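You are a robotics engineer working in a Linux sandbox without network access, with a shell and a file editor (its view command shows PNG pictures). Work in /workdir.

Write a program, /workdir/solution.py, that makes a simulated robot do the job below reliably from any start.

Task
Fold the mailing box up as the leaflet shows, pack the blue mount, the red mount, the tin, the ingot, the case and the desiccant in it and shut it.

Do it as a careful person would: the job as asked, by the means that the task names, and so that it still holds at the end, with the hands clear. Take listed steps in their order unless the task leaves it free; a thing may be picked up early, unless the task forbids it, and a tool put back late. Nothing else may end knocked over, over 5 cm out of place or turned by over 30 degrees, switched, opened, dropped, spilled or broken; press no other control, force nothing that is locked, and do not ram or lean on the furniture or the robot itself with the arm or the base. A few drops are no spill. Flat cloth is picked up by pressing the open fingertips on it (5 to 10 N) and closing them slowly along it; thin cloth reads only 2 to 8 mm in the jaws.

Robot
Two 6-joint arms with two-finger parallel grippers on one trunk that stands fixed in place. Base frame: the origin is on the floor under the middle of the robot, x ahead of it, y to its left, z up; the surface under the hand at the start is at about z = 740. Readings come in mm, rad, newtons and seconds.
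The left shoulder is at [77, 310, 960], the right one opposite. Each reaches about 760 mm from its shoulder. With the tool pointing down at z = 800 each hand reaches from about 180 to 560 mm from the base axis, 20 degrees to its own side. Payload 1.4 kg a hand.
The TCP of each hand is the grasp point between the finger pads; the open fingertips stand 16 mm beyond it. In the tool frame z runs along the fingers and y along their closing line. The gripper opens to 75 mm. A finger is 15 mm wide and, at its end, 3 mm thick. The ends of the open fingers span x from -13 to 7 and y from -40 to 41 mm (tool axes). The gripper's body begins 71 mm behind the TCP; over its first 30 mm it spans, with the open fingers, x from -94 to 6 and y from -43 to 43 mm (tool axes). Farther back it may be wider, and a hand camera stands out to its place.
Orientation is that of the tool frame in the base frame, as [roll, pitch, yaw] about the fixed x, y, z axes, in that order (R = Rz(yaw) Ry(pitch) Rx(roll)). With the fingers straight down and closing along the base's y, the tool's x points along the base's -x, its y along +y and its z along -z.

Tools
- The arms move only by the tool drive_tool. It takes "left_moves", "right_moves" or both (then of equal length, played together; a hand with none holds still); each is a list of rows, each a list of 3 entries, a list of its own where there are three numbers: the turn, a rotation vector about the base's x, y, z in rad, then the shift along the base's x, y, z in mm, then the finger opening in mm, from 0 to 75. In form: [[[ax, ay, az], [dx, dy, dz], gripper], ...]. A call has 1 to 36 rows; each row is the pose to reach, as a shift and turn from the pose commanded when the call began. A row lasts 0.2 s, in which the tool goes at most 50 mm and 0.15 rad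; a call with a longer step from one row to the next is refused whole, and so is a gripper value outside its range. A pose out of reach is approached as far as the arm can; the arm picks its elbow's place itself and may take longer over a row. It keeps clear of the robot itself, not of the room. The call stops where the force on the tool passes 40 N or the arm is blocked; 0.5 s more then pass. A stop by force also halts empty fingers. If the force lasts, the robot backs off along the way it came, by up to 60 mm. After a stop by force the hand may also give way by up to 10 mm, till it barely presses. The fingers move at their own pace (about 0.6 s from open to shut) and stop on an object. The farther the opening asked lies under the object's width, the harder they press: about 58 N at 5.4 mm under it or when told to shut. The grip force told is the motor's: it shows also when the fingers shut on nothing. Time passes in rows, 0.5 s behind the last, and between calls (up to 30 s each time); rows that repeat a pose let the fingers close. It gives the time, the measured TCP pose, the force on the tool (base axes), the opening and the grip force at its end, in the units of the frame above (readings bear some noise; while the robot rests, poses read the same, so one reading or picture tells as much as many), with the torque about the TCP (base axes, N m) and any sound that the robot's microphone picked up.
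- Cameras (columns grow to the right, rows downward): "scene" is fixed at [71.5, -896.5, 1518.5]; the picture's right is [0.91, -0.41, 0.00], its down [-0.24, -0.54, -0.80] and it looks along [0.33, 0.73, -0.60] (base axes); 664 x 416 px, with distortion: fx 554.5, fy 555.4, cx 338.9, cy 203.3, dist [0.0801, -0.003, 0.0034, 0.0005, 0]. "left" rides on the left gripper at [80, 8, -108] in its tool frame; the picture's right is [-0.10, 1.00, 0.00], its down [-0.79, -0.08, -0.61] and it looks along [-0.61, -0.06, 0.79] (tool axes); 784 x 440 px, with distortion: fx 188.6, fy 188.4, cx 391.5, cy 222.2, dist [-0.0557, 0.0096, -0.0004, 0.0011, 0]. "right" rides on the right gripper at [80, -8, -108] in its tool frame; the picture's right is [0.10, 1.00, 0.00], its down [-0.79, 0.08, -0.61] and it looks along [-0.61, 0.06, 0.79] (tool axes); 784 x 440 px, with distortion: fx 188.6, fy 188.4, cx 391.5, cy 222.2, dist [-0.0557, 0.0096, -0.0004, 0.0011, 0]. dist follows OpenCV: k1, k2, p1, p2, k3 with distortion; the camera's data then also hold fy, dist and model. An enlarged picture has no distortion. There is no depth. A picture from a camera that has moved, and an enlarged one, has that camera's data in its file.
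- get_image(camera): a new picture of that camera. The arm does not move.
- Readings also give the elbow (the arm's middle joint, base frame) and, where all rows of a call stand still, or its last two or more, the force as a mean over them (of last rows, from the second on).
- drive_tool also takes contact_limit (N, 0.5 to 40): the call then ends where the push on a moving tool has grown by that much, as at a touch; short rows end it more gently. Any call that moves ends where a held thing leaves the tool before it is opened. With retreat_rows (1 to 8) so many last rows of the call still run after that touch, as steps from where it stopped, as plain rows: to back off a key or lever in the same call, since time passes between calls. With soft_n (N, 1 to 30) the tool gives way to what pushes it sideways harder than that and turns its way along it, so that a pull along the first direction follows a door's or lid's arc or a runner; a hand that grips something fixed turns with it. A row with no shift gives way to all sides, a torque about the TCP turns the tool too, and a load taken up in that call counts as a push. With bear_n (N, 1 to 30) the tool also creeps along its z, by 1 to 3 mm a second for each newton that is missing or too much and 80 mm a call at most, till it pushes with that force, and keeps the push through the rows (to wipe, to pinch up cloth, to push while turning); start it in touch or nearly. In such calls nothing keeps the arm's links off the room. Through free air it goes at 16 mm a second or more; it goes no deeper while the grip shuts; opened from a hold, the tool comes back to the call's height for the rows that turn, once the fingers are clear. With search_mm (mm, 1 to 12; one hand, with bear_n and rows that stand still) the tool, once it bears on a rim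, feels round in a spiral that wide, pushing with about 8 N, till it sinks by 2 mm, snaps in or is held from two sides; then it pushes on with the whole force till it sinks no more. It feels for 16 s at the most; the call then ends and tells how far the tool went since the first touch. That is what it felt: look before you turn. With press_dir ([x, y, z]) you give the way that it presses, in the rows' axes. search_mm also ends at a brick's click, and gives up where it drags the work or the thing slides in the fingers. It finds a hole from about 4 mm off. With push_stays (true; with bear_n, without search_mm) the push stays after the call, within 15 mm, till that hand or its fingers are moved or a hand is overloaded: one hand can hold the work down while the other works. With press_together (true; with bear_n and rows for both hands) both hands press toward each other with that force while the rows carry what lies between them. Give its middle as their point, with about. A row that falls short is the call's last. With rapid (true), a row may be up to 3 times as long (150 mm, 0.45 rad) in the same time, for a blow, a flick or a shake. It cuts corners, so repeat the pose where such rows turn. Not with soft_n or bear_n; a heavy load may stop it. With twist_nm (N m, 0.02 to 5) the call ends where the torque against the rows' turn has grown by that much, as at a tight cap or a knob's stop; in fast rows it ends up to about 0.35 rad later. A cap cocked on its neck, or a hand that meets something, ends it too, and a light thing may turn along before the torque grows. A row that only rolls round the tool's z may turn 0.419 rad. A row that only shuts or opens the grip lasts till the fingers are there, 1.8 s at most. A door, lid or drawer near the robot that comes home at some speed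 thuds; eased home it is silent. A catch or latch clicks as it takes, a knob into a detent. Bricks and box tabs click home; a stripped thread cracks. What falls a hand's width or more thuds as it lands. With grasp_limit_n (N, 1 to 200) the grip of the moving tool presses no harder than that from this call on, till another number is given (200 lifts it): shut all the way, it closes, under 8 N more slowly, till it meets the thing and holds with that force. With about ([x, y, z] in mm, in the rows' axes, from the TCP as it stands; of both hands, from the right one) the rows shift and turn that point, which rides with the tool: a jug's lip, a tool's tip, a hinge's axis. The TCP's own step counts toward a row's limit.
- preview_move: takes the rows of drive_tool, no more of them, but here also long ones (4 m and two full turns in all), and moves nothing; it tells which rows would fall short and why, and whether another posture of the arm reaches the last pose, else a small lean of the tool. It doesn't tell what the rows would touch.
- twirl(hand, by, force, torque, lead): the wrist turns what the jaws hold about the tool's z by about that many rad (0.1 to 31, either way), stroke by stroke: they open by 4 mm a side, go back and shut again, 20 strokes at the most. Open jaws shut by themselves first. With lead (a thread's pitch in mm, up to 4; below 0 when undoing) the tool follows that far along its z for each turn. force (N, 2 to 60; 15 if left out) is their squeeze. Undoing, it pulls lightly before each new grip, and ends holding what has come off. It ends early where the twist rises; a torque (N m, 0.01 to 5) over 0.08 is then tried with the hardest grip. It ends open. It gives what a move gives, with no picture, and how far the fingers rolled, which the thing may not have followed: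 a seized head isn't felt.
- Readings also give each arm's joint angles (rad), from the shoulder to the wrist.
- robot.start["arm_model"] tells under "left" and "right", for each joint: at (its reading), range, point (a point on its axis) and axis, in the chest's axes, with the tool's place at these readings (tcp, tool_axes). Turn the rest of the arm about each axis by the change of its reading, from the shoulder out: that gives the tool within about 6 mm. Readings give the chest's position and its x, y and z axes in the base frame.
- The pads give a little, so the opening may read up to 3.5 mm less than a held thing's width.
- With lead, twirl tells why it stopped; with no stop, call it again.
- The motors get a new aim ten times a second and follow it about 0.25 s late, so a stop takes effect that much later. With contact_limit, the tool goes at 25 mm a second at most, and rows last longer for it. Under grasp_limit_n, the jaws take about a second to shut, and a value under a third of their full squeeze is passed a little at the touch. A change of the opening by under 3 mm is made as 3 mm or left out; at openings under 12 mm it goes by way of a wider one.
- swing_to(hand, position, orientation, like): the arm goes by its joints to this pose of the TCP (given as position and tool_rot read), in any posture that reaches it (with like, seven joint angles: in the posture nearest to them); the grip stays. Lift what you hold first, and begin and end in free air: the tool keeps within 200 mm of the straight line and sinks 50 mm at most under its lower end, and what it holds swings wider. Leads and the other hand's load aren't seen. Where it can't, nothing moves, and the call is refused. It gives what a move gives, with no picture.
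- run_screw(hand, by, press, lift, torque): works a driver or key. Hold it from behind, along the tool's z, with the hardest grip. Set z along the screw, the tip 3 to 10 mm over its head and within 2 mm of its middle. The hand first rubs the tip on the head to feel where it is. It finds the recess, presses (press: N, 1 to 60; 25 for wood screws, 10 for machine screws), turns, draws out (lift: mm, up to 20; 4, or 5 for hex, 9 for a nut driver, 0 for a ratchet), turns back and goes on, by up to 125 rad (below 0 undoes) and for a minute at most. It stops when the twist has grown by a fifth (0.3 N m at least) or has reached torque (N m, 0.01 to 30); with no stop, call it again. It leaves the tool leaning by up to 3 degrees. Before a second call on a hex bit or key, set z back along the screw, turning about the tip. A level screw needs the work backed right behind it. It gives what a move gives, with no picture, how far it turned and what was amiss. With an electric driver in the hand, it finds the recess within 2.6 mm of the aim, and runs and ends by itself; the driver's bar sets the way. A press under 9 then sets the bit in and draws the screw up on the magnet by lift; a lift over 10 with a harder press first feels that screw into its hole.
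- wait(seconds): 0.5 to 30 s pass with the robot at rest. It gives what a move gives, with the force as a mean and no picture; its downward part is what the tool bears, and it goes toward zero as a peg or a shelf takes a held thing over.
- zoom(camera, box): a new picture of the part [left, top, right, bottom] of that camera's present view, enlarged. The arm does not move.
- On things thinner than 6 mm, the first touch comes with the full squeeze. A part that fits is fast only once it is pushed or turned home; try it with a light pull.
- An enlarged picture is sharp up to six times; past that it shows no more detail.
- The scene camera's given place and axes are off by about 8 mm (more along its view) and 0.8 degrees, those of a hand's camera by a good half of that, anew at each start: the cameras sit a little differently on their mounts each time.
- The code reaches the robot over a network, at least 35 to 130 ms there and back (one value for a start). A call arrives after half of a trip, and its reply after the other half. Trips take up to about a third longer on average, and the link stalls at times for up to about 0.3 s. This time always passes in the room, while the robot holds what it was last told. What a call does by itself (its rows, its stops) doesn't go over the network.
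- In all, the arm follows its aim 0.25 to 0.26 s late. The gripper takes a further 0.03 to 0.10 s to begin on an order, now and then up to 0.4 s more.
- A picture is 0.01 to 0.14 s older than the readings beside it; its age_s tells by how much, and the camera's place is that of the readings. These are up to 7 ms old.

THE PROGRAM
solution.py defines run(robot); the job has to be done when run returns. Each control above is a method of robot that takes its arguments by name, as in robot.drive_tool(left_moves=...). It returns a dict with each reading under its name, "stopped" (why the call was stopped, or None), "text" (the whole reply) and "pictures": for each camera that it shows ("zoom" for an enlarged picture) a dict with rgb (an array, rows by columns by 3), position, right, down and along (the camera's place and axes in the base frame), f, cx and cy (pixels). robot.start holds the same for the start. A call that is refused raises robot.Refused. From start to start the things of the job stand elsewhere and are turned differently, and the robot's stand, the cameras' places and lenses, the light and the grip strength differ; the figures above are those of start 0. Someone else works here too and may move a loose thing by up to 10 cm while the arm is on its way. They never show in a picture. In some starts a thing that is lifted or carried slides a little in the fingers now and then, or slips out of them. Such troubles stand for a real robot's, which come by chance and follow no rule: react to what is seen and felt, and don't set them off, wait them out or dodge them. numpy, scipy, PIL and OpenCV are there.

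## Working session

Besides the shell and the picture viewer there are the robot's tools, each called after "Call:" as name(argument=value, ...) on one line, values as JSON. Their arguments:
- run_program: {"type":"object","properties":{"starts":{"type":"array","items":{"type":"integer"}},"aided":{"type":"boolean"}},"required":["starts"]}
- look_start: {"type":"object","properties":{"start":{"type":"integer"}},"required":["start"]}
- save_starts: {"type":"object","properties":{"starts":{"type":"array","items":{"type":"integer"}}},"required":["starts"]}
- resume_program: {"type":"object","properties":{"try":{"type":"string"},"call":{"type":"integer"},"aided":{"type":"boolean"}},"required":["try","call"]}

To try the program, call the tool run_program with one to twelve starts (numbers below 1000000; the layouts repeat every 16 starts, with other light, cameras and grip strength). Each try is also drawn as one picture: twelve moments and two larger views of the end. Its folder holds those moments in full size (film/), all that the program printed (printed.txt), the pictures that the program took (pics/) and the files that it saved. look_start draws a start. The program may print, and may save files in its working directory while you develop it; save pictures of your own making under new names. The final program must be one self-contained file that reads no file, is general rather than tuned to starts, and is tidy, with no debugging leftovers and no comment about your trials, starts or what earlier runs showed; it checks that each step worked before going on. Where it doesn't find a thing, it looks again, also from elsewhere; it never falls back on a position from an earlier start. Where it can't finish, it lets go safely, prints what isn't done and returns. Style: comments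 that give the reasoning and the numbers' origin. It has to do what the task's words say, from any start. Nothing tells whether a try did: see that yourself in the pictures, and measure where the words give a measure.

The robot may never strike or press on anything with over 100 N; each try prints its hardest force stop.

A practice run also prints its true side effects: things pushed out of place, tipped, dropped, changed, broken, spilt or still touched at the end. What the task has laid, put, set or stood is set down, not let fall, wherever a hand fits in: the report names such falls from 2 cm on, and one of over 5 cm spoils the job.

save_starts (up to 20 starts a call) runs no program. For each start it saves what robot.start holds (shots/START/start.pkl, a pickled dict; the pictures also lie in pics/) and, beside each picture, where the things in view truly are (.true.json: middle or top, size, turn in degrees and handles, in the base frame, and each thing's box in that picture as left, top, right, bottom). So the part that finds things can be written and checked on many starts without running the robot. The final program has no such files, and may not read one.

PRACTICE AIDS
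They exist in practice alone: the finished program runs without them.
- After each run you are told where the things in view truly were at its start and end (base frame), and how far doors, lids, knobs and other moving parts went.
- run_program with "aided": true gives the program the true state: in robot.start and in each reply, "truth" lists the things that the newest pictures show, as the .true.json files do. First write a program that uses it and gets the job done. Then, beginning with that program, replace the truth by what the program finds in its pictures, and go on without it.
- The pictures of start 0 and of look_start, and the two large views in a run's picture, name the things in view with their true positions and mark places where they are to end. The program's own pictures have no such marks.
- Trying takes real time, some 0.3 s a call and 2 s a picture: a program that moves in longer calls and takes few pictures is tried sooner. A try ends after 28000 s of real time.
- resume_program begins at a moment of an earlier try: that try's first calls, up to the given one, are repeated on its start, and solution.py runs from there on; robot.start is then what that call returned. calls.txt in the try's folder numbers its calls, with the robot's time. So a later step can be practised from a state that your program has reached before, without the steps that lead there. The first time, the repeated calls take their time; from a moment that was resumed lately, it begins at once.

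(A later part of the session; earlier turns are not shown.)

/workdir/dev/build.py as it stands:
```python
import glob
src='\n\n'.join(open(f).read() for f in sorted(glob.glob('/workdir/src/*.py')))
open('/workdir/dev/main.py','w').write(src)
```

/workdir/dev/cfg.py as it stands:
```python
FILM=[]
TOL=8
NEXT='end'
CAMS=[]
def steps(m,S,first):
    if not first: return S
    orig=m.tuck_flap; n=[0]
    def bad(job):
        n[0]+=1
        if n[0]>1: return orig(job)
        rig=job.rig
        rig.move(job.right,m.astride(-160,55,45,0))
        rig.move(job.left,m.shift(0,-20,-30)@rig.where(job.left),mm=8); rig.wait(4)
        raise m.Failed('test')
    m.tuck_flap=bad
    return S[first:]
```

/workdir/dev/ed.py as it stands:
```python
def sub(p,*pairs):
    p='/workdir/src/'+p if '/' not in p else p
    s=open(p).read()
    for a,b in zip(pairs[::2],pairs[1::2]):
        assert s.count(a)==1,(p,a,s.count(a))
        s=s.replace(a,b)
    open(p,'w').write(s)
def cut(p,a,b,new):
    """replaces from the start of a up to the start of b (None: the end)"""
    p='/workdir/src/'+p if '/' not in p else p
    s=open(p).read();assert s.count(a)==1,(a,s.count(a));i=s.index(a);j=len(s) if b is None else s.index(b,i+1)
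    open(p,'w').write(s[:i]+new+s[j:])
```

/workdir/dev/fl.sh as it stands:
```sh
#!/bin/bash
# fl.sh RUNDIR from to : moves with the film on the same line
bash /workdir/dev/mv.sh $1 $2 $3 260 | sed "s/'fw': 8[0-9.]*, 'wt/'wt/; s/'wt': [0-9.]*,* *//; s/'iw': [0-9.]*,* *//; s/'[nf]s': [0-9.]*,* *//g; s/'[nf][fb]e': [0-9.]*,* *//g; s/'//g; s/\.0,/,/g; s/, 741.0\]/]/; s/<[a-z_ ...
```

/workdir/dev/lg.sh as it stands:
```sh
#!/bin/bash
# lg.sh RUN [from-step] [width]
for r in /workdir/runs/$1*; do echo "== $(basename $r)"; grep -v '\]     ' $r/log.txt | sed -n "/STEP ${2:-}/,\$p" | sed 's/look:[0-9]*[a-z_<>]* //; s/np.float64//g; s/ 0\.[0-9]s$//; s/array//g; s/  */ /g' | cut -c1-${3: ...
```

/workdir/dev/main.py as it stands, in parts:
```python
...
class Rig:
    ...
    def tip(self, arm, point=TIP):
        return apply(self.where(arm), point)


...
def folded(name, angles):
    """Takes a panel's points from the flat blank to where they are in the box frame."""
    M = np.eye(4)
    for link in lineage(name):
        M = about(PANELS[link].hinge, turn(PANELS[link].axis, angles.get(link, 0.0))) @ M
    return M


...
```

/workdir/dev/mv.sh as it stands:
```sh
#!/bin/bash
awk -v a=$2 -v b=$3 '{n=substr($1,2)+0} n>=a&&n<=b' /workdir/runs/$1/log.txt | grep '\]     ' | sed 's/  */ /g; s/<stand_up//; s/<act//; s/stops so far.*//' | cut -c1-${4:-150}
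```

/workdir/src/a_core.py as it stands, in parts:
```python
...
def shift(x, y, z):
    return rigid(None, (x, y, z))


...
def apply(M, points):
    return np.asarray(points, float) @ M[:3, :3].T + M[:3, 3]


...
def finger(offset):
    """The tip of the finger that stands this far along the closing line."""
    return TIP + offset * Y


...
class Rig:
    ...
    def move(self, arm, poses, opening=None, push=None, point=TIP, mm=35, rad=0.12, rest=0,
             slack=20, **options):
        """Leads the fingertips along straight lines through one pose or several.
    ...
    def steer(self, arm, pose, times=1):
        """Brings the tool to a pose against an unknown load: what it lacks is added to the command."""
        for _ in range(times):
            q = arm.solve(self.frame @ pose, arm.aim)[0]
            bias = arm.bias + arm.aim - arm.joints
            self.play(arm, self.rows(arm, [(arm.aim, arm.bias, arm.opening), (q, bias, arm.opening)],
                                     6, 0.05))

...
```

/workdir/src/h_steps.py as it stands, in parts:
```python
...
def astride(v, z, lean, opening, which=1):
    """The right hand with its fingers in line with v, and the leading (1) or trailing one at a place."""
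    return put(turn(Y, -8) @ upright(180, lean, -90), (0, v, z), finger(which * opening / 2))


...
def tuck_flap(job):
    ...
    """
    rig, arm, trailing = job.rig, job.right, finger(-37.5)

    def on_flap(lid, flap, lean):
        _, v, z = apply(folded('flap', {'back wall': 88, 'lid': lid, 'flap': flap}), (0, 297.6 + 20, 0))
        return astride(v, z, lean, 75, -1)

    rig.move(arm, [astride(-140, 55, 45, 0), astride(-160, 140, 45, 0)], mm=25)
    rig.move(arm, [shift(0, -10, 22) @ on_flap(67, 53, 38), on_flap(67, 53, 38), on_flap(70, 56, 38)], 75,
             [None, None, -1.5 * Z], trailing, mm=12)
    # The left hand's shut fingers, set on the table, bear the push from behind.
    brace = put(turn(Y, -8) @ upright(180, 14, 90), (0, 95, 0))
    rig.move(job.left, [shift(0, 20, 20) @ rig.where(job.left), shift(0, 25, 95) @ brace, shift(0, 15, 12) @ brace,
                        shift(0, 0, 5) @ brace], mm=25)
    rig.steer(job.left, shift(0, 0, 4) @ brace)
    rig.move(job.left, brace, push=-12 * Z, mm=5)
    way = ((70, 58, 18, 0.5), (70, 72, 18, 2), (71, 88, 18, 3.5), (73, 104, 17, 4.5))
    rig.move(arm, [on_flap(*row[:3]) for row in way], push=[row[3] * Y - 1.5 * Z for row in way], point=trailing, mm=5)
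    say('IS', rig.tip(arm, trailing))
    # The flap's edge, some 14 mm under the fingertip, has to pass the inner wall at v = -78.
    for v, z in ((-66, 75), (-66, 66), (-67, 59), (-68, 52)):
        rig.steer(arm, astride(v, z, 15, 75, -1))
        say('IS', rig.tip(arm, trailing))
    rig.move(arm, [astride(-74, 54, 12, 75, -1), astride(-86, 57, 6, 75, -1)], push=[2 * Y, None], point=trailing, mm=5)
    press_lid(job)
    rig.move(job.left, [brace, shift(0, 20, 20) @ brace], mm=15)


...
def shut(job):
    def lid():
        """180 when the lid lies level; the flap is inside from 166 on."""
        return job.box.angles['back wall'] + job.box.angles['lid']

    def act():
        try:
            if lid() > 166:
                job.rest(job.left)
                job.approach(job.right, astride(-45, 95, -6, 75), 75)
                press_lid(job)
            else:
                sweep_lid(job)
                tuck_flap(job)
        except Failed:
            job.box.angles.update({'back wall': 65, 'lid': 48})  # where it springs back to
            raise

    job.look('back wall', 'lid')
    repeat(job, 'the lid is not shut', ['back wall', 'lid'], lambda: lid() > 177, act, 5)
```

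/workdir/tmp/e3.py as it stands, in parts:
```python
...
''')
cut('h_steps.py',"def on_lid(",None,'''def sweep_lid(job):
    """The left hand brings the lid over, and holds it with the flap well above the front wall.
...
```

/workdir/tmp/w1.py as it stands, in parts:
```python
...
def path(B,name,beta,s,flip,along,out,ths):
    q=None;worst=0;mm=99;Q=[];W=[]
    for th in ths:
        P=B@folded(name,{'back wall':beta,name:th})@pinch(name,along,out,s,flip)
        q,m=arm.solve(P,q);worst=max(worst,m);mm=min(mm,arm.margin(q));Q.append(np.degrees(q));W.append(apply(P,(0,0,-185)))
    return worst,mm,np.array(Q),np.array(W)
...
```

Call:
resume_program(try="081_start0", call=842, aided=true)

```text
start 0: the program ran to its end; ended at 1646 s after 131 calls; force stops 0; side effects: none; picture: runs/087_start0/film.png
truly, at the start (base frame, mm): mailing box middle [472.0, 135.0, 741.0], turned -4.0 degrees; blue mount middle [483.0, -168.0, 749.0], turned -172.0 degrees; mailing box inside top [472.0, 136.0, 743.0], turned -4.0 degrees; red mount middle [461.0, -232.0, 749.0], turned -87.0 degrees; tin middle [357.0, -108.0, 750.0], turned 60.0 degrees; ingot middle [621.0, -52.0, 748.0], turned 140.0 degrees; case middle [346.0, -244.0, 749.0], turned -65.0 degrees; desiccant middle [504.0, -103.0, 751.0], turned 147.0 degrees; mailing box left lid wing middle [376.0, 361.0, 741.0], turned to 0.0 degrees (shut 90.0, open 0.0); mailing box lid flap middle [493.0, 451.0, 741.0], turned to 0.0 degrees (shut 90.0, open 0.0); mailing box lid middle [486.0, 351.0, 741.0], turned to 0.0 degrees (shut 90.0, open 0.0); mailing box left back ear middle [359.0, 253.0, 741.0], turned to 0.0 degrees (shut 90.0, open 0.0); mailing box inner wall middle [461.0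, -30.0, 741.0], turned to 0.0 degrees (shut 90.0, open 0.0); mailing box left front ear middle [345.0, 30.0, 741.0], turned to -0.0 degrees (shut 90.0, open 0.0); mailing box wall top middle [463.0, -3.0, 741.0], turned to -0.0 degrees (shut 90.0, open 0.0); mailing box back wall middle [479.0, 245.0, 741.0], turned to -0.0 degrees (shut 90.0, open 0.0)
truly, at the end (base frame, mm): mailing box middle [410.0, 24.0, 741.0], turned -1.0 degrees; mailing box inside top [410.0, 25.0, 743.0], turned -1.0 degrees; mailing box back wall middle [411.0, 111.0, 766.0], turned to 87.5 degrees (shut 90.0, open 0.0); mailing box right lid wing middle [503.0, 27.0, 767.0], turned to 87.8 degrees (shut 90.0, open 0.0); mailing box right side middle [507.0, 23.0, 766.0], turned to 89.7 degrees (shut 90.0, open 0.0); mailing box lid middle [410.0, 31.0, 786.0], turned to 94.8 degrees (shut 90.0, open 0.0); mailing box wall top middle [409.0, -60.0, 790.0], turned to 81.0 degrees (shut 90.0, open 0.0); mailing box front wall middle [409.0, -63.0, 766.0], turned to 89.5 degrees (shut 90.0, open 0.0); leaflet middle [788.0, 120.0, 873.0], turned -84.0 degrees; mailing box left lid wing middle [318.0, 29.0, 767.0], turned to 88.5 degrees (shut 90.0, open 0.0); mailing box lid flap middle [409.0, -51.0, 763.0], turned to 84.9 degrees (shut 90.0, open 0.0); mailing box left side middle [314.0, 25.0, 766.0], turned to 89.9 degrees (shut 90.0, open 0.0)
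truly, parts that move: mailing box left lid wing turns from 90 (shut) to 0 (open) degrees: 0 at the start, 0 to 90 on the way, 88.5 at the end; mailing box lid flap turns from 90 (shut) to 0 (open) degrees: 0 at the start, 0 to 101 on the way, 84.9 at the end; mailing box lid turns from 90 (shut) to 0 (open) degrees: 0 at the start, -1.3 to 94.8 on the way, 94.8 at the end; mailing box left back ear turns from 90 (shut) to 0 (open) degrees: 0 at the start, 0 to 90 on the way, 89.4 at the end; mailing box inner wall turns from 90 (shut) to 0 (open) degrees: 0 at the start, 0 to 98.3 on the way, 98.1 at the end; mailing box left front ear turns from 90 (shut) to 0 (open) degrees: -0 at the start, -0 to 89.6 on the way, 89.6 at the end; mailing box wall top turns from 90 (shut) to 0 (open) degrees: -0 at the start, -0 to 81 on the way, 81 at the end; mailing box back wall turns from 90 (shut) to 0 (open) degrees: -0 at the start, -0 to 90.5 on the way, 87.5 at the end
```

```bash
cd /workdir && bash dev/lg.sh 087 shut 260
```

```text
== 087_start0
[841 1409s] STEP shut cpu 0
[854 1429s] LOOK True [402. 43.3 1. ] moved [ 1.7 -3.6 0.2] err [ 1. -1.7 0. ] ev [670.4 755. ] {'back wall': (25, 28.9), 'lid': (3, -1.3), 'near back ear': (81, 84.4), 'far back ear': (92, 84.0)} 3.4s
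[865 1460s] RAISE test act:1832 repeat:1297 shut:1838 do:1850
[865 1460s] LETGO
[888 1489s] LOOK True [401.8 44.1 0.9] moved [-0.2 0.8 -0.1] err [ 0.8 -0.9 -0.1] ev [417.7 487. ] {'back wall': (48, 51.0), 'lid': (53, 49.9), 'near back ear': (81, 86.9), 'far back ear': (92, 86.2)} 3.7s
[904 1527s] IS [ -1.2 -64.1 86.2]
[905 1528s] IS [ -0.8 -64.2 74.6]
[906 1529s] IS [ -0.4 -65.4 67.3]
[907 1530s] IS [ -0.5 -65.8 58.1]
[908 1531s] IS [ -0.8 -65. 53. ]
[910 1536s] PRESS [ 4.2 -31.9 58.3]
[910 1536s] RAISE the lid does not go home tuck_flap:1802 bad:10 act:1832 repeat:1297
[910 1536s] LETGO
[933 1568s] LOOK True [403.5 23.1 2.3] moved [ 1.8 -21.1 1.4] err [ 1.5 -4.9 0.3] ev [411. 523.] {'back wall': (41, 48.4), 'lid': (57, 46.1), 'flap': (52, 46.9), 'near back ear': (81, 86.6), 'far back ear': (92, 85.9)} 3.4s
[949 1607s] IS [ -0.1 -66.1 86.8]
[950 1608s] IS [ -1.1 -67.8 71.5]
[951 1609s] IS [ -1. -67.8 68.2]
[952 1610s] IS [ -0.5 -68.1 58. ]
[953 1610s] IS [ -0.9 -67.4 50.8]
[955 1615s] PRESS [ 0.8 -43.9 45.8]
[972 1646s] LOOK True [410.3 22.4 -0.6] moved [ 6.8 -0.6 -2.9] err [ 0.3 -1.6 0.4] ev [605.6 653. ] {'back wall': (84, 87.5), 'lid': (98, 94.8)} 3.7s
[972 1646s] STEP end cpu 17
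[972 1646s] DONE
```

```bash
cd /workdir && bash dev/mv.sh 087_start0 888 916 130; sed -i "s/^FILM=.*/FILM=['tuck_flap','press_lid']/; s/^CAMS=.*/CAMS=['right']/" dev/cfg.py
```

```text
[889 1494s] sweep_lid:1764 r tip [ -78. -342.8 241.3] lag [-0.6 0.1 -1.8] o 75.0 F [-3.4, -0.1, -3.8] m 4 
[890 1496s] sweep_lid:1764 r tip [ -0.2 -120.3 242.4] lag [-0.2 -3.8 -0.7] o 0.0 F [0.9, 0.2, 2.3] m 34 
[891 1499s] sweep_lid:1764 r tip [ 0.4 -117.6 33.7] lag [ 0.4 -1.1 3.7] o 0.0 F [0.2, -0.4, 3.0] m 47 
[892 1500s] sweep_lid:1765 r tip [ -0.6 -93.8 28.7] lag [-0.6 -2.3 3.7] o 0.0 F [-1.0, -0.8, 1.3] m 48 
[893 1501s] sweep_lid:1766 l tip [105.2 247.7 244.3] lag [-2.1 -1.9 1.2] o 16.0 F [-9.0, 0.3, -6.3] m 14 
[894 1505s] sweep_lid:1766 l tip [-18.1 96.2 239.6] lag [-0.5 0.8 -3.4] o 75.0 F [-2.7, 1.3, -1.6] m 29 
[895 1506s] sweep_lid:1766 l tip [-18.4 95.8 236.6] lag [-0.8 0.5 -2.5] o 75.0 F [1.4, -0.3, 1.0] m 30 
[896 1508s] sweep_lid:1768 l tip [ -3.6 -57.7 146.6] lag [ 0.1 0.9 -0.8] o 75.0 F [-1.2, 1.4, 1.3] m 52 
[897 1510s] sweep_lid:1769 l tip [ -3.9 -52.4 147.9] lag [-0.5 2.1 -2. ] o 75.0 F [-2.2, 1.0, -0.1] m 49 
[898 1513s] sweep_lid:1770 l tip [-2.8 -3.8 94.8] lag [-2.8 -2.1 2. ] o 0.0 F [0.3, -1.3, 4.8] m 61 
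[899 1515s] tuck_flap:1785<bad r tip [ -1.6 -160.9 135.7] lag [-1.6 -0.9 -4.3] o 0.0 F [-1.3, 1.6, -3.4] m 46 
[900 1519s] tuck_flap:1786<bad r tip [ -5.1 -55.3 123. ] lag [-1.8 -4.3 -0.3] o 75.0 F [0.4, -0.8, 1.8] m 58 
[901 1521s] tuck_flap:1790<bad l tip [-3.9 94.3 6.4] lag [-3.9 -0.7 1.4] o 0.0 F [-4.7, 2.8, 1.9] m 65 
[902 1522s] tuck_flap:1792<bad l tip [-2.3 95. 3.8] lag [-2.3 0. -0.2] o 0.0 F [-4.4, 1.5, 0.8] m 65 
[903 1524s] tuck_flap:1793<bad l tip [-3.3 97.5 0.1] lag [-3.3 2.5 0.1] o 0.0 F [3.5, -1.3, 14.3] m 65 
[904 1527s] tuck_flap:1795<bad r tip [ -2.9 -28.6 98.2] lag [-1.4 4.9 4.8] o 75.0 F [-1.4, -3.9, 1.7] m 43 
[905 1528s] tuck_flap:1799<bad r tip [ -2.1 -28. 84.4] lag [-0.8 1.8 -0.2] o 75.0 F [1.5, -2.2, 2.9] m 43 
[906 1529s] tuck_flap:1799<bad r tip [ -1.7 -29.1 76.9] lag [-0.3 0.6 1.3] o 75.0 F [0.1, -2.7, 1.6] m 44 
[907 1530s] tuck_flap:1799<bad r tip [ -1.9 -29.6 67.6] lag [-0.5 1.2 -1. ] o 75.0 F [0.9, -1.9, 1.1] m 46 
[908 1531s] tuck_flap:1799<bad r tip [ -2.3 -28.8 62.7] lag [-0.9 3. 1.1] o 75.0 F [0.0, -1.0, 1.4] m 47 
[909 1533s] tuck_flap:1801<bad r tip [ 0.9 -47.5 65. ] lag [1.4 1.2 4.2] o 75.0 F [-3.4, -3.6, -0.3] m 38 
[910 1536s] press_lid:1809<tuck_flap r tip [ 3.6 -69.3 60.1] lag [ 4.1 13. 6.2] o 75.0 F [0.3, 1.2, 5.0] m 31 
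[911 1536s] film {'fw': 89.5, 'wt': 80.8, 'iw': 98.3, 'bw': 90.5, 'l': 85.8, 'f': 40.1, 'nbe': 90.0, 'fbe': 90.0} [401.0, 45.0, 74
[912 1537s] let_go:880<repeat r tip [ 3.9 -67.6 61. ] lag [0.3 1.7 0.9] o 75.0 F [-6.7, -4.7, -0.1] m 31 
[913 1538s] let_go:881<repeat r tip [ 3.5 -68.2 60.5] lag [-0. 1.1 0.5] o 75.0 F [-2.2, 0.0, 0.4] m 31 
[914 1539s] let_go:882<repeat r tip [ -1.7 -67.8 101.3] lag [ 1.5 -1.5 -3.6] o 75.0 F [0.4, -0.5, -2.7] m 24 
[915 1540s] let_go:884<repeat r tip [ -6.7 -68.6 227.8] lag [-0.2 0.3 -3.9] o 75.0 F [-10.0, -9.0, -5.7] m 1 
[916 1542s] let_go:880<repeat l tip [-2. 95.1 2.4] lag [ 1.4 -1.9 2.1] o 0.0 F [3.8, -0.8, -1.5] m 66 
```

Call:
resume_program(try="081_start0", call=842, aided=true)

```text
start 0: the program ran to its end; ended at 1696 s after 181 calls; force stops 0; side effects: none; picture: runs/088_start0/film.png
truly, at the start (base frame, mm): mailing box middle [472.0, 135.0, 741.0], turned -4.0 degrees; blue mount middle [483.0, -168.0, 749.0], turned -172.0 degrees; mailing box inside top [472.0, 136.0, 743.0], turned -4.0 degrees; red mount middle [461.0, -232.0, 749.0], turned -87.0 degrees; tin middle [357.0, -108.0, 750.0], turned 60.0 degrees; ingot middle [621.0, -52.0, 748.0], turned 140.0 degrees; case middle [346.0, -244.0, 749.0], turned -65.0 degrees; desiccant middle [504.0, -103.0, 751.0], turned 147.0 degrees; mailing box left lid wing middle [376.0, 361.0, 741.0], turned to 0.0 degrees (shut 90.0, open 0.0); mailing box lid flap middle [493.0, 451.0, 741.0], turned to 0.0 degrees (shut 90.0, open 0.0); mailing box lid middle [486.0, 351.0, 741.0], turned to 0.0 degrees (shut 90.0, open 0.0); mailing box left back ear middle [359.0, 253.0, 741.0], turned to 0.0 degrees (shut 90.0, open 0.0); mailing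 box inner wall middle [461.0, -30.0, 741.0], turned to 0.0 degrees (shut 90.0, open 0.0); mailing box left front ear middle [345.0, 30.0, 741.0], turned to -0.0 degrees (shut 90.0, open 0.0); mailing box wall top middle [463.0, -3.0, 741.0], turned to -0.0 degrees (shut 90.0, open 0.0); mailing box back wall middle [479.0, 245.0, 741.0], turned to -0.0 degrees (shut 90.0, open 0.0)
truly, at the end (base frame, mm): mailing box middle [401.0, 44.0, 741.0], turned 1.0 degrees; mailing box inside top [401.0, 46.0, 743.0], turned 1.0 degrees; mailing box back wall middle [400.0, 132.0, 766.0], turned to 87.4 degrees (shut 90.0, open 0.0); mailing box right lid wing middle [494.0, 51.0, 768.0], turned to 87.8 degrees (shut 90.0, open 0.0); mailing box right side middle [498.0, 46.0, 766.0], turned to 89.5 degrees (shut 90.0, open 0.0); mailing box lid middle [401.0, 52.0, 787.0], turned to 94.3 degrees (shut 90.0, open 0.0); mailing box wall top middle [403.0, -39.0, 790.0], turned to 81.0 degrees (shut 90.0, open 0.0); mailing box left lid wing middle [309.0, 47.0, 768.0], turned to 89.8 degrees (shut 90.0, open 0.0); leaflet middle [788.0, 120.0, 873.0], turned -84.0 degrees; mailing box left side middle [305.0, 43.0, 766.0], turned to 89.7 degrees (shut 90.0, open 0.0); mailing box front wall middle [403.0, -42.0, 766.0], turned to 89.5 degrees (shut 90.0, open 0.0); mailing box inner wall middle [403.0, -35.0, 767.0], turned to 98.1 degrees (shut 90.0, open 0.0)
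truly, parts that move: mailing box left lid wing turns from 90 (shut) to 0 (open) degrees: 0 at the start, 0 to 90 on the way, 89.8 at the end; mailing box lid flap turns from 90 (shut) to 0 (open) degrees: 0 at the start, 0 to 98.9 on the way, 85.3 at the end; mailing box lid turns from 90 (shut) to 0 (open) degrees: 0 at the start, -1.3 to 94.3 on the way, 94.3 at the end; mailing box left back ear turns from 90 (shut) to 0 (open) degrees: 0 at the start, 0 to 89.4 on the way, 89.4 at the end; mailing box inner wall turns from 90 (shut) to 0 (open) degrees: 0 at the start, 0 to 98.3 on the way, 98.1 at the end; mailing box left front ear turns from 90 (shut) to 0 (open) degrees: -0 at the start, -0 to 89.6 on the way, 89.6 at the end; mailing box wall top turns from 90 (shut) to 0 (open) degrees: -0 at the start, -0 to 81 on the way, 81 at the end; mailing box back wall turns from 90 (shut) to 0 (open) degrees: -0 at the start, -0 to 90.5 on the way, 87.4 at the end
```

```bash
cd /workdir && bash dev/lg.sh 088 shut 200;  bash dev/fl.sh 088_start0 888 945
```

```text
== 088_start0
[841 1409s] STEP shut cpu 0
[854 1429s] LOOK True [402.5 43.6 1.1] moved [ 2.2 -3.3 0.3] err [ 1.5 -1.4 0.1] ev [679.8 763. ] {'back wall': (25, 28.9), 'lid': (3, -1.3), 'near back ear': (81, 84.4), 'far back ear': (92, 84.0)} 3
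[865 1460s] RAISE test act:1832 repeat:1297 shut:1838 do:1850
[865 1460s] LETGO
[889 1490s] LOOK True [401.7 43.3 1.1] moved [-0.8 -0.3 -0. ] err [ 0.7 -1.7 0.1] ev [437.1 504. ] {'back wall': (48, 50.8), 'lid': (53, 49.8), 'near back ear': (81, 86.9), 'far back ear': (92, 86.1)}
[917 1528s] IS [ -0.9 -63.2 85.2]
[920 1529s] IS [ -1.1 -64.6 75.3]
[923 1530s] IS [ -0.6 -66.2 65.6]
[926 1531s] IS [ -0.9 -66.5 57.7]
[929 1532s] IS [ -0.8 -66.1 54.4]
[935 1537s] PRESS [ 2.8 -39.8 49. ]
[956 1570s] LOOK True [401.3 44.1 1. ] moved [-0.4 0.8 -0.1] err [ 0.3 0.1 -0. ] ev [661.2 727. ] {'back wall': (86, 87.4), 'lid': (91, 93.9)} 3.7s
[961 1584s] PRESS [ -2.8 -49.4 46.5]
[978 1611s] LOOK True [402.1 43.9 1.1] moved [ 0.8 -0.2 0.1] err [ 1.1 -0.1 0.1] ev [582.4 643. ] {'back wall': (85, 87.5), 'lid': (91, 94.3)} 4.0s
[983 1626s] PRESS [ -3.3 -48.5 46.8]
[1000 1654s] LOOK True [402.5 43.2 1.1] moved [ 0.4 -0.7 -0. ] err [ 1.5 -0.8 0.1] ev [589.5 663. ] {'back wall': (84, 87.5), 'lid': (91, 94.3)} 3.8s
[1005 1669s] PRESS [ -1.5 -50.7 47.5]
[1022 1696s] LOOK True [402.2 43. 1.1] moved [-0.2 -0.2 0.1] err [ 1.2 -1. 0.1] ev [601.6 674. ] {'back wall': (84, 87.4), 'lid': (97, 94.3), 'near side': (93, 89.7), 'far side': (93, 89.5)} 3.9s
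[1022 1696s] STEP end cpu 26
[1022 1696s] DONE

[890] sweep_lid:1764 r tip [ -78. -342.1 242.7] lag [-0. -0.2 -0.6] o 75.0 F [-1.3, 0.7, -1.9]
[891] sweep_lid:1764 r tip [ 0.5 -120.3 243.2] lag [ 0.5 -3.8 -0.1] o 0.0 F [-3.7, -1.5, -0.2]
[892] sweep_lid:1764 r tip [ 1.6 -118.6 34.5] lag [ 1.6 -2.1 4.5] o 0.0 F [-4.3, -2, 4.5]
[893] sweep_lid:1765 r tip [ -0.5 -93.1 29.1] lag [-0.4 -1.6 4.1] o 0.0 F [6.4, -0.3, -2.6]
[894] sweep_lid:1766 l tip [107.3 249.1 244.3] lag [-0.7 -1.6 0.9] o 16.0 F [-1.4, -0.5, -1.5]
[895] sweep_lid:1766 l tip [-16.8 98.4 240.3] lag [ 0.8 2. -3. ] o 75.0 F [9, -2.4, 4.1]
[896] sweep_lid:1766 l tip [-17.4 97.8 235.5] lag [ 0.2 1.4 -3.5] o 75.0 F [5.9, -2.6, 1.3]
[897] sweep_lid:1768 l tip [ -2.8 -54.9 146.6] lag [ 1. 3.6 -0.9] o 75.0 F [2.8, -2.6, 1.5]
[898] sweep_lid:1769 l tip [ -4.1 -51.4 147.4] lag [-0.6 3. -2.6] o 75.0 F [-0.6, 0.3, -0.3]
[899] sweep_lid:1770 l tip [-2.7 -3.5 93.9] lag [-2.7 -1.8 1.1] o 0.0 F [0.6, -2, 4.5]
[900] tuck_flap:1785 r tip [ -1.8 -160.4 135.1] lag [-1.8 -0.4 -4.9] o 0.0 F [1.8, 0.3, -3.3] {bw: 84.8, l: 72.4, f: 49.6, nw: 89.9} [401, 45] 1.0
[903] tuck_flap:1786 r tip [ -6. -54.6 122.5] lag [-2.8 -3.6 -0.8] o 75.0 F [3.2, 0.8, 1.3] {bw: 84.8, l: 72.4, f: 49.6, nw: 89.9} [401, 45] 1.0
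[906] tuck_flap:1790 l tip [-3.8 94.3 6.2] lag [-3.8 -0.7 1.3] o 0.0 F [-5.8, 2.4, 2.7] {bw: 85.9, l: 71.3, f: 50.9, } [401, 45] 1.0
[909] tuck_flap:1792 l tip [-1.2 95.1 4. ] lag [-1.2 0.1 -0. ] o 0.0 F [-6.8, 2.8, 2.4] {bw: 86.8, l: 70.2, f: 52.4, } [401, 45] 1.0
[912] tuck_flap:1793 l tip [-2.5 98.1 0.7] lag [-2.5 3.1 0.7] o 0.0 F [-5.2, 1.4, 13.2] {bw: 86.1, l: 70.7, f: 52.4, } [401, 45] 1.0
[915] tuck_flap:1795 r tip [ -2.7 -27.7 97.2] lag [-1.1 5.8 3.8] o 75.0 F [-2.7, -5.8, -0.2] {bw: 86.1, l: 70.1, f: 97.4, } [401, 45] 1.0
[918] tuck_flap:1799 r tip [ -2.6 -28.5 85.2] lag [-1.2 1.3 0.6] o 75.0 F [0.5, -2.4, 0.9] {bw: 86.1, l: 73.7, f: 98.3, } [401, 45] 1.0
[921] tuck_flap:1799 r tip [ -1.8 -29.9 74.9] lag [-0.4 -0.2 -0.7] o 75.0 F [-3.5, -5.3, 1.3] {bw: 86.1, l: 77, f: 98.2, } [401, 45] 1.0
[924] tuck_flap:1799 r tip [ -2.2 -30.3 67.2] lag [-0.8 0.5 -1.5] o 75.0 F [-8.5, -6.6, 1.8] {bw: 86.1, l: 79.9, f: 98.9, } [401, 45] 1.0
[927] tuck_flap:1799 r tip [ -2.1 -29.9 63.9] lag [-0.7 1.9 2.3] o 75.0 F [-2, -2.3, 4.6] {bw: 86.1, l: 81, f: 98.9, } [401, 45] 1.0
[930] tuck_flap:1801 r tip [ 3.1 -42.7 68.4] lag [3.7 6. 7.5] o 75.0 F [-1.6, -0.6, 1.3] {bw: 86.1, l: 80.4, f: 90.8, } [401, 45] 1.0
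[933] press_lid:1809 r tip [ 2.2 -77.2 52. ] lag [ 2.7 5.1 -1.9] o 75.0 F [1.2, 0.9, 1.4] {bw: 87.4, f: 86, } [401, 44] 1.0
[937] press_lid:1814 r tip [ -0.2 -77.2 78.9] lag [-1.8 0.4 -2.6] o 75.0 F [-4.8, -3.6, -1.7] {bw: 87.4, f: 85.8, } [401, 44] 1.0
[940] tuck_flap:1803 l tip [ 1.6 113. 19.1] lag [ 1.6 -2. -0.9] o 0.0 F [3, -1.9, -3.3] {bw: 87.4, f: 85.8, } [401, 44] 1.0
[943] rest:889 r tip [ -74.4 -342.5 210.8] lag [ 3.6 -0.6 0.8] o 75.0 F [-4.6, 1.6, -2.2]
[944] look:915 l tip [ -1.6 113.7 73.9] lag [-1.6 -1.3 -4.5] o 0.0 F [-0.2, -0.8, -2.6]
[945] look:915 l tip [-69.7 19.8 124.6] lag [ 0.3 -0.2 -0.4] o 0.0 F [-3.6, 3.6, -0.8]
```

```bash
cd /workdir && cat > tmp/e1.py <<'EOF'
import sys; sys.path.insert(0,'/workdir/dev')
from ed import *
sub('h_steps.py','''    def on_flap(lid, flap, lean):
        _, v, z = apply(folded('flap', {'back wall': 88, 'lid': lid, 'flap': flap}), (0, 297.6 + 20, 0))
''','''    def on_flap(lid, flap, out, lean):
        _, v, z = apply(folded('flap', {'back wall': 88, 'lid': lid, 'flap': flap}), (0, 297.6 + out, 0))
''','''    rig.move(arm, [shift(0, -10, 22) @ on_flap(67, 53, 38), on_flap(67, 53, 38), on_flap(70, 56, 38)], 75,
             [None, None, -1.5 * Z], trailing, mm=12)
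''','''    rig.move(arm, [shift(0, -10, 25) @ on_flap(67, 53, 16, 38), shift(0, 0, 9) @ on_flap(67, 53, 16, 38)], 75,
             point=trailing, mm=15)
    rig.steer(arm, shift(0, 0, 6) @ on_flap(67, 53, 16, 38))
    rig.steer(arm, shift(0, 0, -2) @ on_flap(70, 56, 16, 38))
    say('IS', rig.tip(arm, trailing))
''','''((70, 58, 18, 0.5), (70, 72, 18, 2), (71, 88, 18, 3.5), (73, 104, 17, 4.5))''','''((70, 58, 16, 18, 0.5), (70, 72, 18, 18, 2.5), (71, 88, 20, 18, 4), (73, 102, 21, 17, 5))''',
'''[on_flap(*row[:3]) for row in way], push=[row[3] * Y''','''[on_flap(*row[:4]) for row in way], push=[row[4] * Y''',
'''((-66, 75), (-66, 66), (-67, 59), (-68, 52))''','''((-65, 75), (-66, 66), (-67, 58), (-68, 49))''',
'''    rig.move(arm, [astride(-74, 54, 12, 75, -1), astride(-86, 57, 6, 75, -1)], push=[2 * Y, None], point=trailing, mm=5)
''','''    rig.move(arm, [astride(-1, 63, 8, 75), astride(-12, 58, 1, 75)], push=[Y - 3 * Z, -3 * Z], point=finger(37.5), mm=5)
    say('IS', rig.tip(arm, trailing))
''','lid() > 177','lid() > 172')
EOF
python3 tmp/e1.py && python3 dev/build.py
```

```text
(no output)
```

Call:
resume_program(try="081_start0", call=842, aided=true)

```text
start 0: the program ran to its end; ended at 1573 s after 121 calls; force stops 0; side effects: none; picture: runs/089_start0/film.png
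truly, at the start (base frame, mm): mailing box middle [472.0, 135.0, 741.0], turned -4.0 degrees; blue mount middle [483.0, -168.0, 749.0], turned -172.0 degrees; mailing box inside top [472.0, 136.0, 743.0], turned -4.0 degrees; red mount middle [461.0, -232.0, 749.0], turned -87.0 degrees; tin middle [357.0, -108.0, 750.0], turned 60.0 degrees; ingot middle [621.0, -52.0, 748.0], turned 140.0 degrees; case middle [346.0, -244.0, 749.0], turned -65.0 degrees; desiccant middle [504.0, -103.0, 751.0], turned 147.0 degrees; mailing box left lid wing middle [376.0, 361.0, 741.0], turned to 0.0 degrees (shut 90.0, open 0.0); mailing box lid flap middle [493.0, 451.0, 741.0], turned to 0.0 degrees (shut 90.0, open 0.0); mailing box lid middle [486.0, 351.0, 741.0], turned to 0.0 degrees (shut 90.0, open 0.0); mailing box left back ear middle [359.0, 253.0, 741.0], turned to 0.0 degrees (shut 90.0, open 0.0); mailing box inner wall middle [461.0, -30.0, 741.0], turned to 0.0 degrees (shut 90.0, open 0.0); mailing box left front ear middle [345.0, 30.0, 741.0], turned to -0.0 degrees (shut 90.0, open 0.0); mailing box wall top middle [463.0, -3.0, 741.0], turned to -0.0 degrees (shut 90.0, open 0.0); mailing box back wall middle [479.0, 245.0, 741.0], turned to -0.0 degrees (shut 90.0, open 0.0)
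truly, at the end (base frame, mm): mailing box middle [401.0, 46.0, 741.0], turned 1.0 degrees; mailing box inside top [401.0, 47.0, 743.0], turned 1.0 degrees; mailing box back wall middle [400.0, 133.0, 766.0], turned to 87.5 degrees (shut 90.0, open 0.0); mailing box right side middle [498.0, 47.0, 766.0], turned to 89.5 degrees (shut 90.0, open 0.0); mailing box lid middle [401.0, 53.0, 787.0], turned to 94.3 degrees (shut 90.0, open 0.0); mailing box wall top middle [402.0, -38.0, 790.0], turned to 81.2 degrees (shut 90.0, open 0.0); mailing box left lid wing middle [309.0, 49.0, 768.0], turned to 89.1 degrees (shut 90.0, open 0.0); leaflet middle [788.0, 120.0, 873.0], turned -84.0 degrees; mailing box front wall middle [402.0, -41.0, 766.0], turned to 89.5 degrees (shut 90.0, open 0.0); mailing box left side middle [304.0, 44.0, 766.0], turned to 89.7 degrees (shut 90.0, open 0.0); mailing box inner wall middle [402.0, -34.0, 767.0], turned to 97.9 degrees (shut 90.0, open 0.0)
truly, parts that move: mailing box left lid wing turns from 90 (shut) to 0 (open) degrees: 0 at the start, 0 to 90 on the way, 89.1 at the end; mailing box lid flap turns from 90 (shut) to 0 (open) degrees: 0 at the start, 0 to 95.6 on the way, 85.4 at the end; mailing box lid turns from 90 (shut) to 0 (open) degrees: 0 at the start, -1.3 to 94.3 on the way, 94.3 at the end; mailing box left back ear turns from 90 (shut) to 0 (open) degrees: 0 at the start, 0 to 89.4 on the way, 89.4 at the end; mailing box inner wall turns from 90 (shut) to 0 (open) degrees: 0 at the start, 0 to 98.3 on the way, 97.9 at the end; mailing box left front ear turns from 90 (shut) to 0 (open) degrees: -0 at the start, -0 to 89.6 on the way, 89.6 at the end; mailing box wall top turns from 90 (shut) to 0 (open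) degrees: -0 at the start, -0 to 81.2 on the way, 81.2 at the end; mailing box back wall turns from 90 (shut) to 0 (open) degrees: -0 at the start, -0 to 90.5 on the way, 87.5 at the end
```

```bash
cd /workdir && bash dev/lg.sh 089 shut 200;  bash dev/fl.sh 089_start0 899 950
```

```text
== 089_start0
[841 1409s] STEP shut cpu 0
[854 1429s] LOOK True [401.9 43.3 1. ] moved [ 1.6 -3.6 0.1] err [ 0.9 -1.7 -0. ] ev [654.6 734. ] {'back wall': (25, 28.9), 'lid': (3, -1.3), 'near back ear': (81, 84.4), 'far back ear': (92, 84.0)} 
[865 1460s] RAISE test act:1836 repeat:1297 shut:1842 do:1854
[865 1460s] LETGO
[889 1490s] LOOK True [401.4 43.2 0.9] moved [-0.5 -0.1 -0.1] err [ 0.4 -1.8 -0.1] ev [414.9 488. ] {'back wall': (47, 50.9), 'lid': (53, 49.6), 'near back ear': (81, 86.9), 'far back ear': (92, 86.2)
[911 1521s] IS [ 0.5 -74.7 101.9]
[923 1530s] IS [ 0.6 -62.7 87.6]
[926 1531s] IS [ 0.4 -65.9 71.2]
[929 1532s] IS [ 0.5 -65.4 69.3]
[932 1533s] IS [ 0.4 -66.2 57.1]
[935 1534s] IS [ 0.1 -66.5 48.5]
[938 1537s] IS [ 1. -75.1 58.6]
[941 1540s] PRESS [ -0.4 -38.9 47.1]
[962 1573s] LOOK True [401.6 43.7 0.9] moved [0.2 0.5 0. ] err [ 0.6 -2.3 -0.1] ev [618.9 688. ] {'back wall': (84, 87.5), 'lid': (97, 94.3), 'near side': (93, 89.7)} 3.6s
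[962 1573s] STEP end cpu 14
[962 1573s] DONE

[899] sweep_lid:1770 l tip [-2.7 -3.1 92.1] lag [-2.7 -1.4 -0.7] o 0.0 F [2.8, -0.9, 2.5]
[900] tuck_flap:1785 r tip [ -2. -159.4 135. ] lag [-2. 0.6 -5. ] o 0.0 F [3.3, -0.9, -1.2] {bw: 84.9, l: 73, f: 51.6, nw: 90.0} [401, 45] 1.0
[903] tuck_flap:1786 r tip [ -2.6 -47.8 148.6] lag [ 0.6 -2.8 4.8] o 75.0 F [3.3, 0.9, 1.5] {bw: 84.9, l: 73, f: 51.6, nw: 90.0} [401, 45] 1.0
[906] tuck_flap:1788 r tip [ -3.6 -44.5 140.3] lag [-0.4 0.6 -0.6] o 75.0 F [-8.5, -5.3, -1.0] {bw: 84.9, l: 73, f: 51.6, nw: 90.0} [401, 45] 1.0
[909] tuck_flap:1789 r tip [ -2.6 -45.1 124.7] lag [0.6 2.6 1.2] o 75.0 F [6.1, 2.6, 1.5] {bw: 85, l: 73.2, f: 51.6, nw: 90.0} [401, 45] 1.0
[912] tuck_flap:1793 l tip [-2. 95.4 4.9] lag [-2. 0.4 -0.1] o 0.0 F [-3.5, 2.6, 1.1] {bw: 85, l: 73.2, f: 51.7, } [401, 45] 1.0
[915] tuck_flap:1795 l tip [-2.1 95.1 5.2] lag [-2.1 0.1 1.2] o 0.0 F [-2.4, 1.8, 0.4] {bw: 85, l: 73.1, f: 51.7, } [401, 45] 1.0
[918] tuck_flap:1796 l tip [-3. 98.6 0.1] lag [-2.9 3.6 0.1] o 0.0 F [1.5, 0.3, 13.8] {bw: 85, l: 73.1, f: 51.7, } [401, 45] 1.0
[921] tuck_flap:1798 r tip [ -1.2 -27.2 99.8] lag [0.4 7.1 7.3] o 75.0 F [-1.4, -5.9, 1.7] {bw: 85, l: 73, f: 92.3, } [401, 45] 1.0
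[924] tuck_flap:1802 r tip [ -1.1 -29.6 80.6] lag [ 0.3 -0.8 -4. ] o 75.0 F [-3.9, -7.1, 0.3] {bw: 85.7, l: 77.9, f: 93.7, } [401, 46] 1.0
[927] tuck_flap:1802 r tip [ -1. -29.2 78.8] lag [0.4 0.6 3.2] o 75.0 F [0.1, -3.4, 2.8] {bw: 85.8, l: 78.6, f: 94.4, } [401, 46] 1.0
[930] tuck_flap:1802 r tip [ -1. -30. 66.8] lag [ 0.4 0.8 -0.8] o 75.0 F [-0.7, -2.7, 1.6] {bw: 86.3, l: 82.4, f: 95.6, } [401, 46] 1.0
[933] tuck_flap:1802 r tip [ -1.2 -30.3 58.2] lag [ 0.2 1.5 -0.4] o 75.0 F [1.3, -2.3, 2.0] {bw: 86.6, l: 85.1, f: 95.1, } [401, 46] 1.0
[936] tuck_flap:1804 r tip [ 0.9 -37.7 61.3] lag [ 0.8 11.8 4. ] o 75.0 F [-3, -1.2, 2.4] {bw: 86.6, l: 84.8, f: 91.1, } [401, 46] 1.0
[939] press_lid:1813 r tip [ -0.8 -76.2 50.3] lag [-0.3 6.1 -3.5] o 75.0 F [-1, 1.2, 1.7] {bw: 87.5, f: 85.6, } [401, 46] 1.0
[943] press_lid:1818 r tip [ -2.9 -76.4 77.2] lag [-1.9 0. -3.1] o 75.0 F [4.7, 4, -1.8] {bw: 87.5, f: 85.4, } [401, 46] 1.0
[946] tuck_flap:1807 l tip [ -0. 116. 17.] lag [-0. 1. -3.] o 0.0 F [4, -1.2, -2.6] {bw: 87.5, f: 85.4, } [401, 46] 1.0
[949] rest:889 r tip [ -75.2 -342.7 210.8] lag [ 1.5 -0.7 0.8] o 75.0 F [9.1, 2.9, 2.6]
[950] look:915 l tip [ -0.4 116.3 72.8] lag [-0.4 1.3 -5.7] o 0.0 F [-1.1, -0.2, -3.2]
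```

```bash
cd /workdir && sed -i 's/((-65, 75), (-66, 66), (-67, 58), (-68, 49))/((-63, 75), (-64, 66), (-65, 58), (-67, 49))/' src/h_steps.py && python3 dev/build.py && cat > dev/cfg.py <<'EOF'
FILM=[]
TOL=8
NEXT='end'
CAMS=[]
def steps(m,S,first): return S[first:]
EOF
```

```text
(no output)
```

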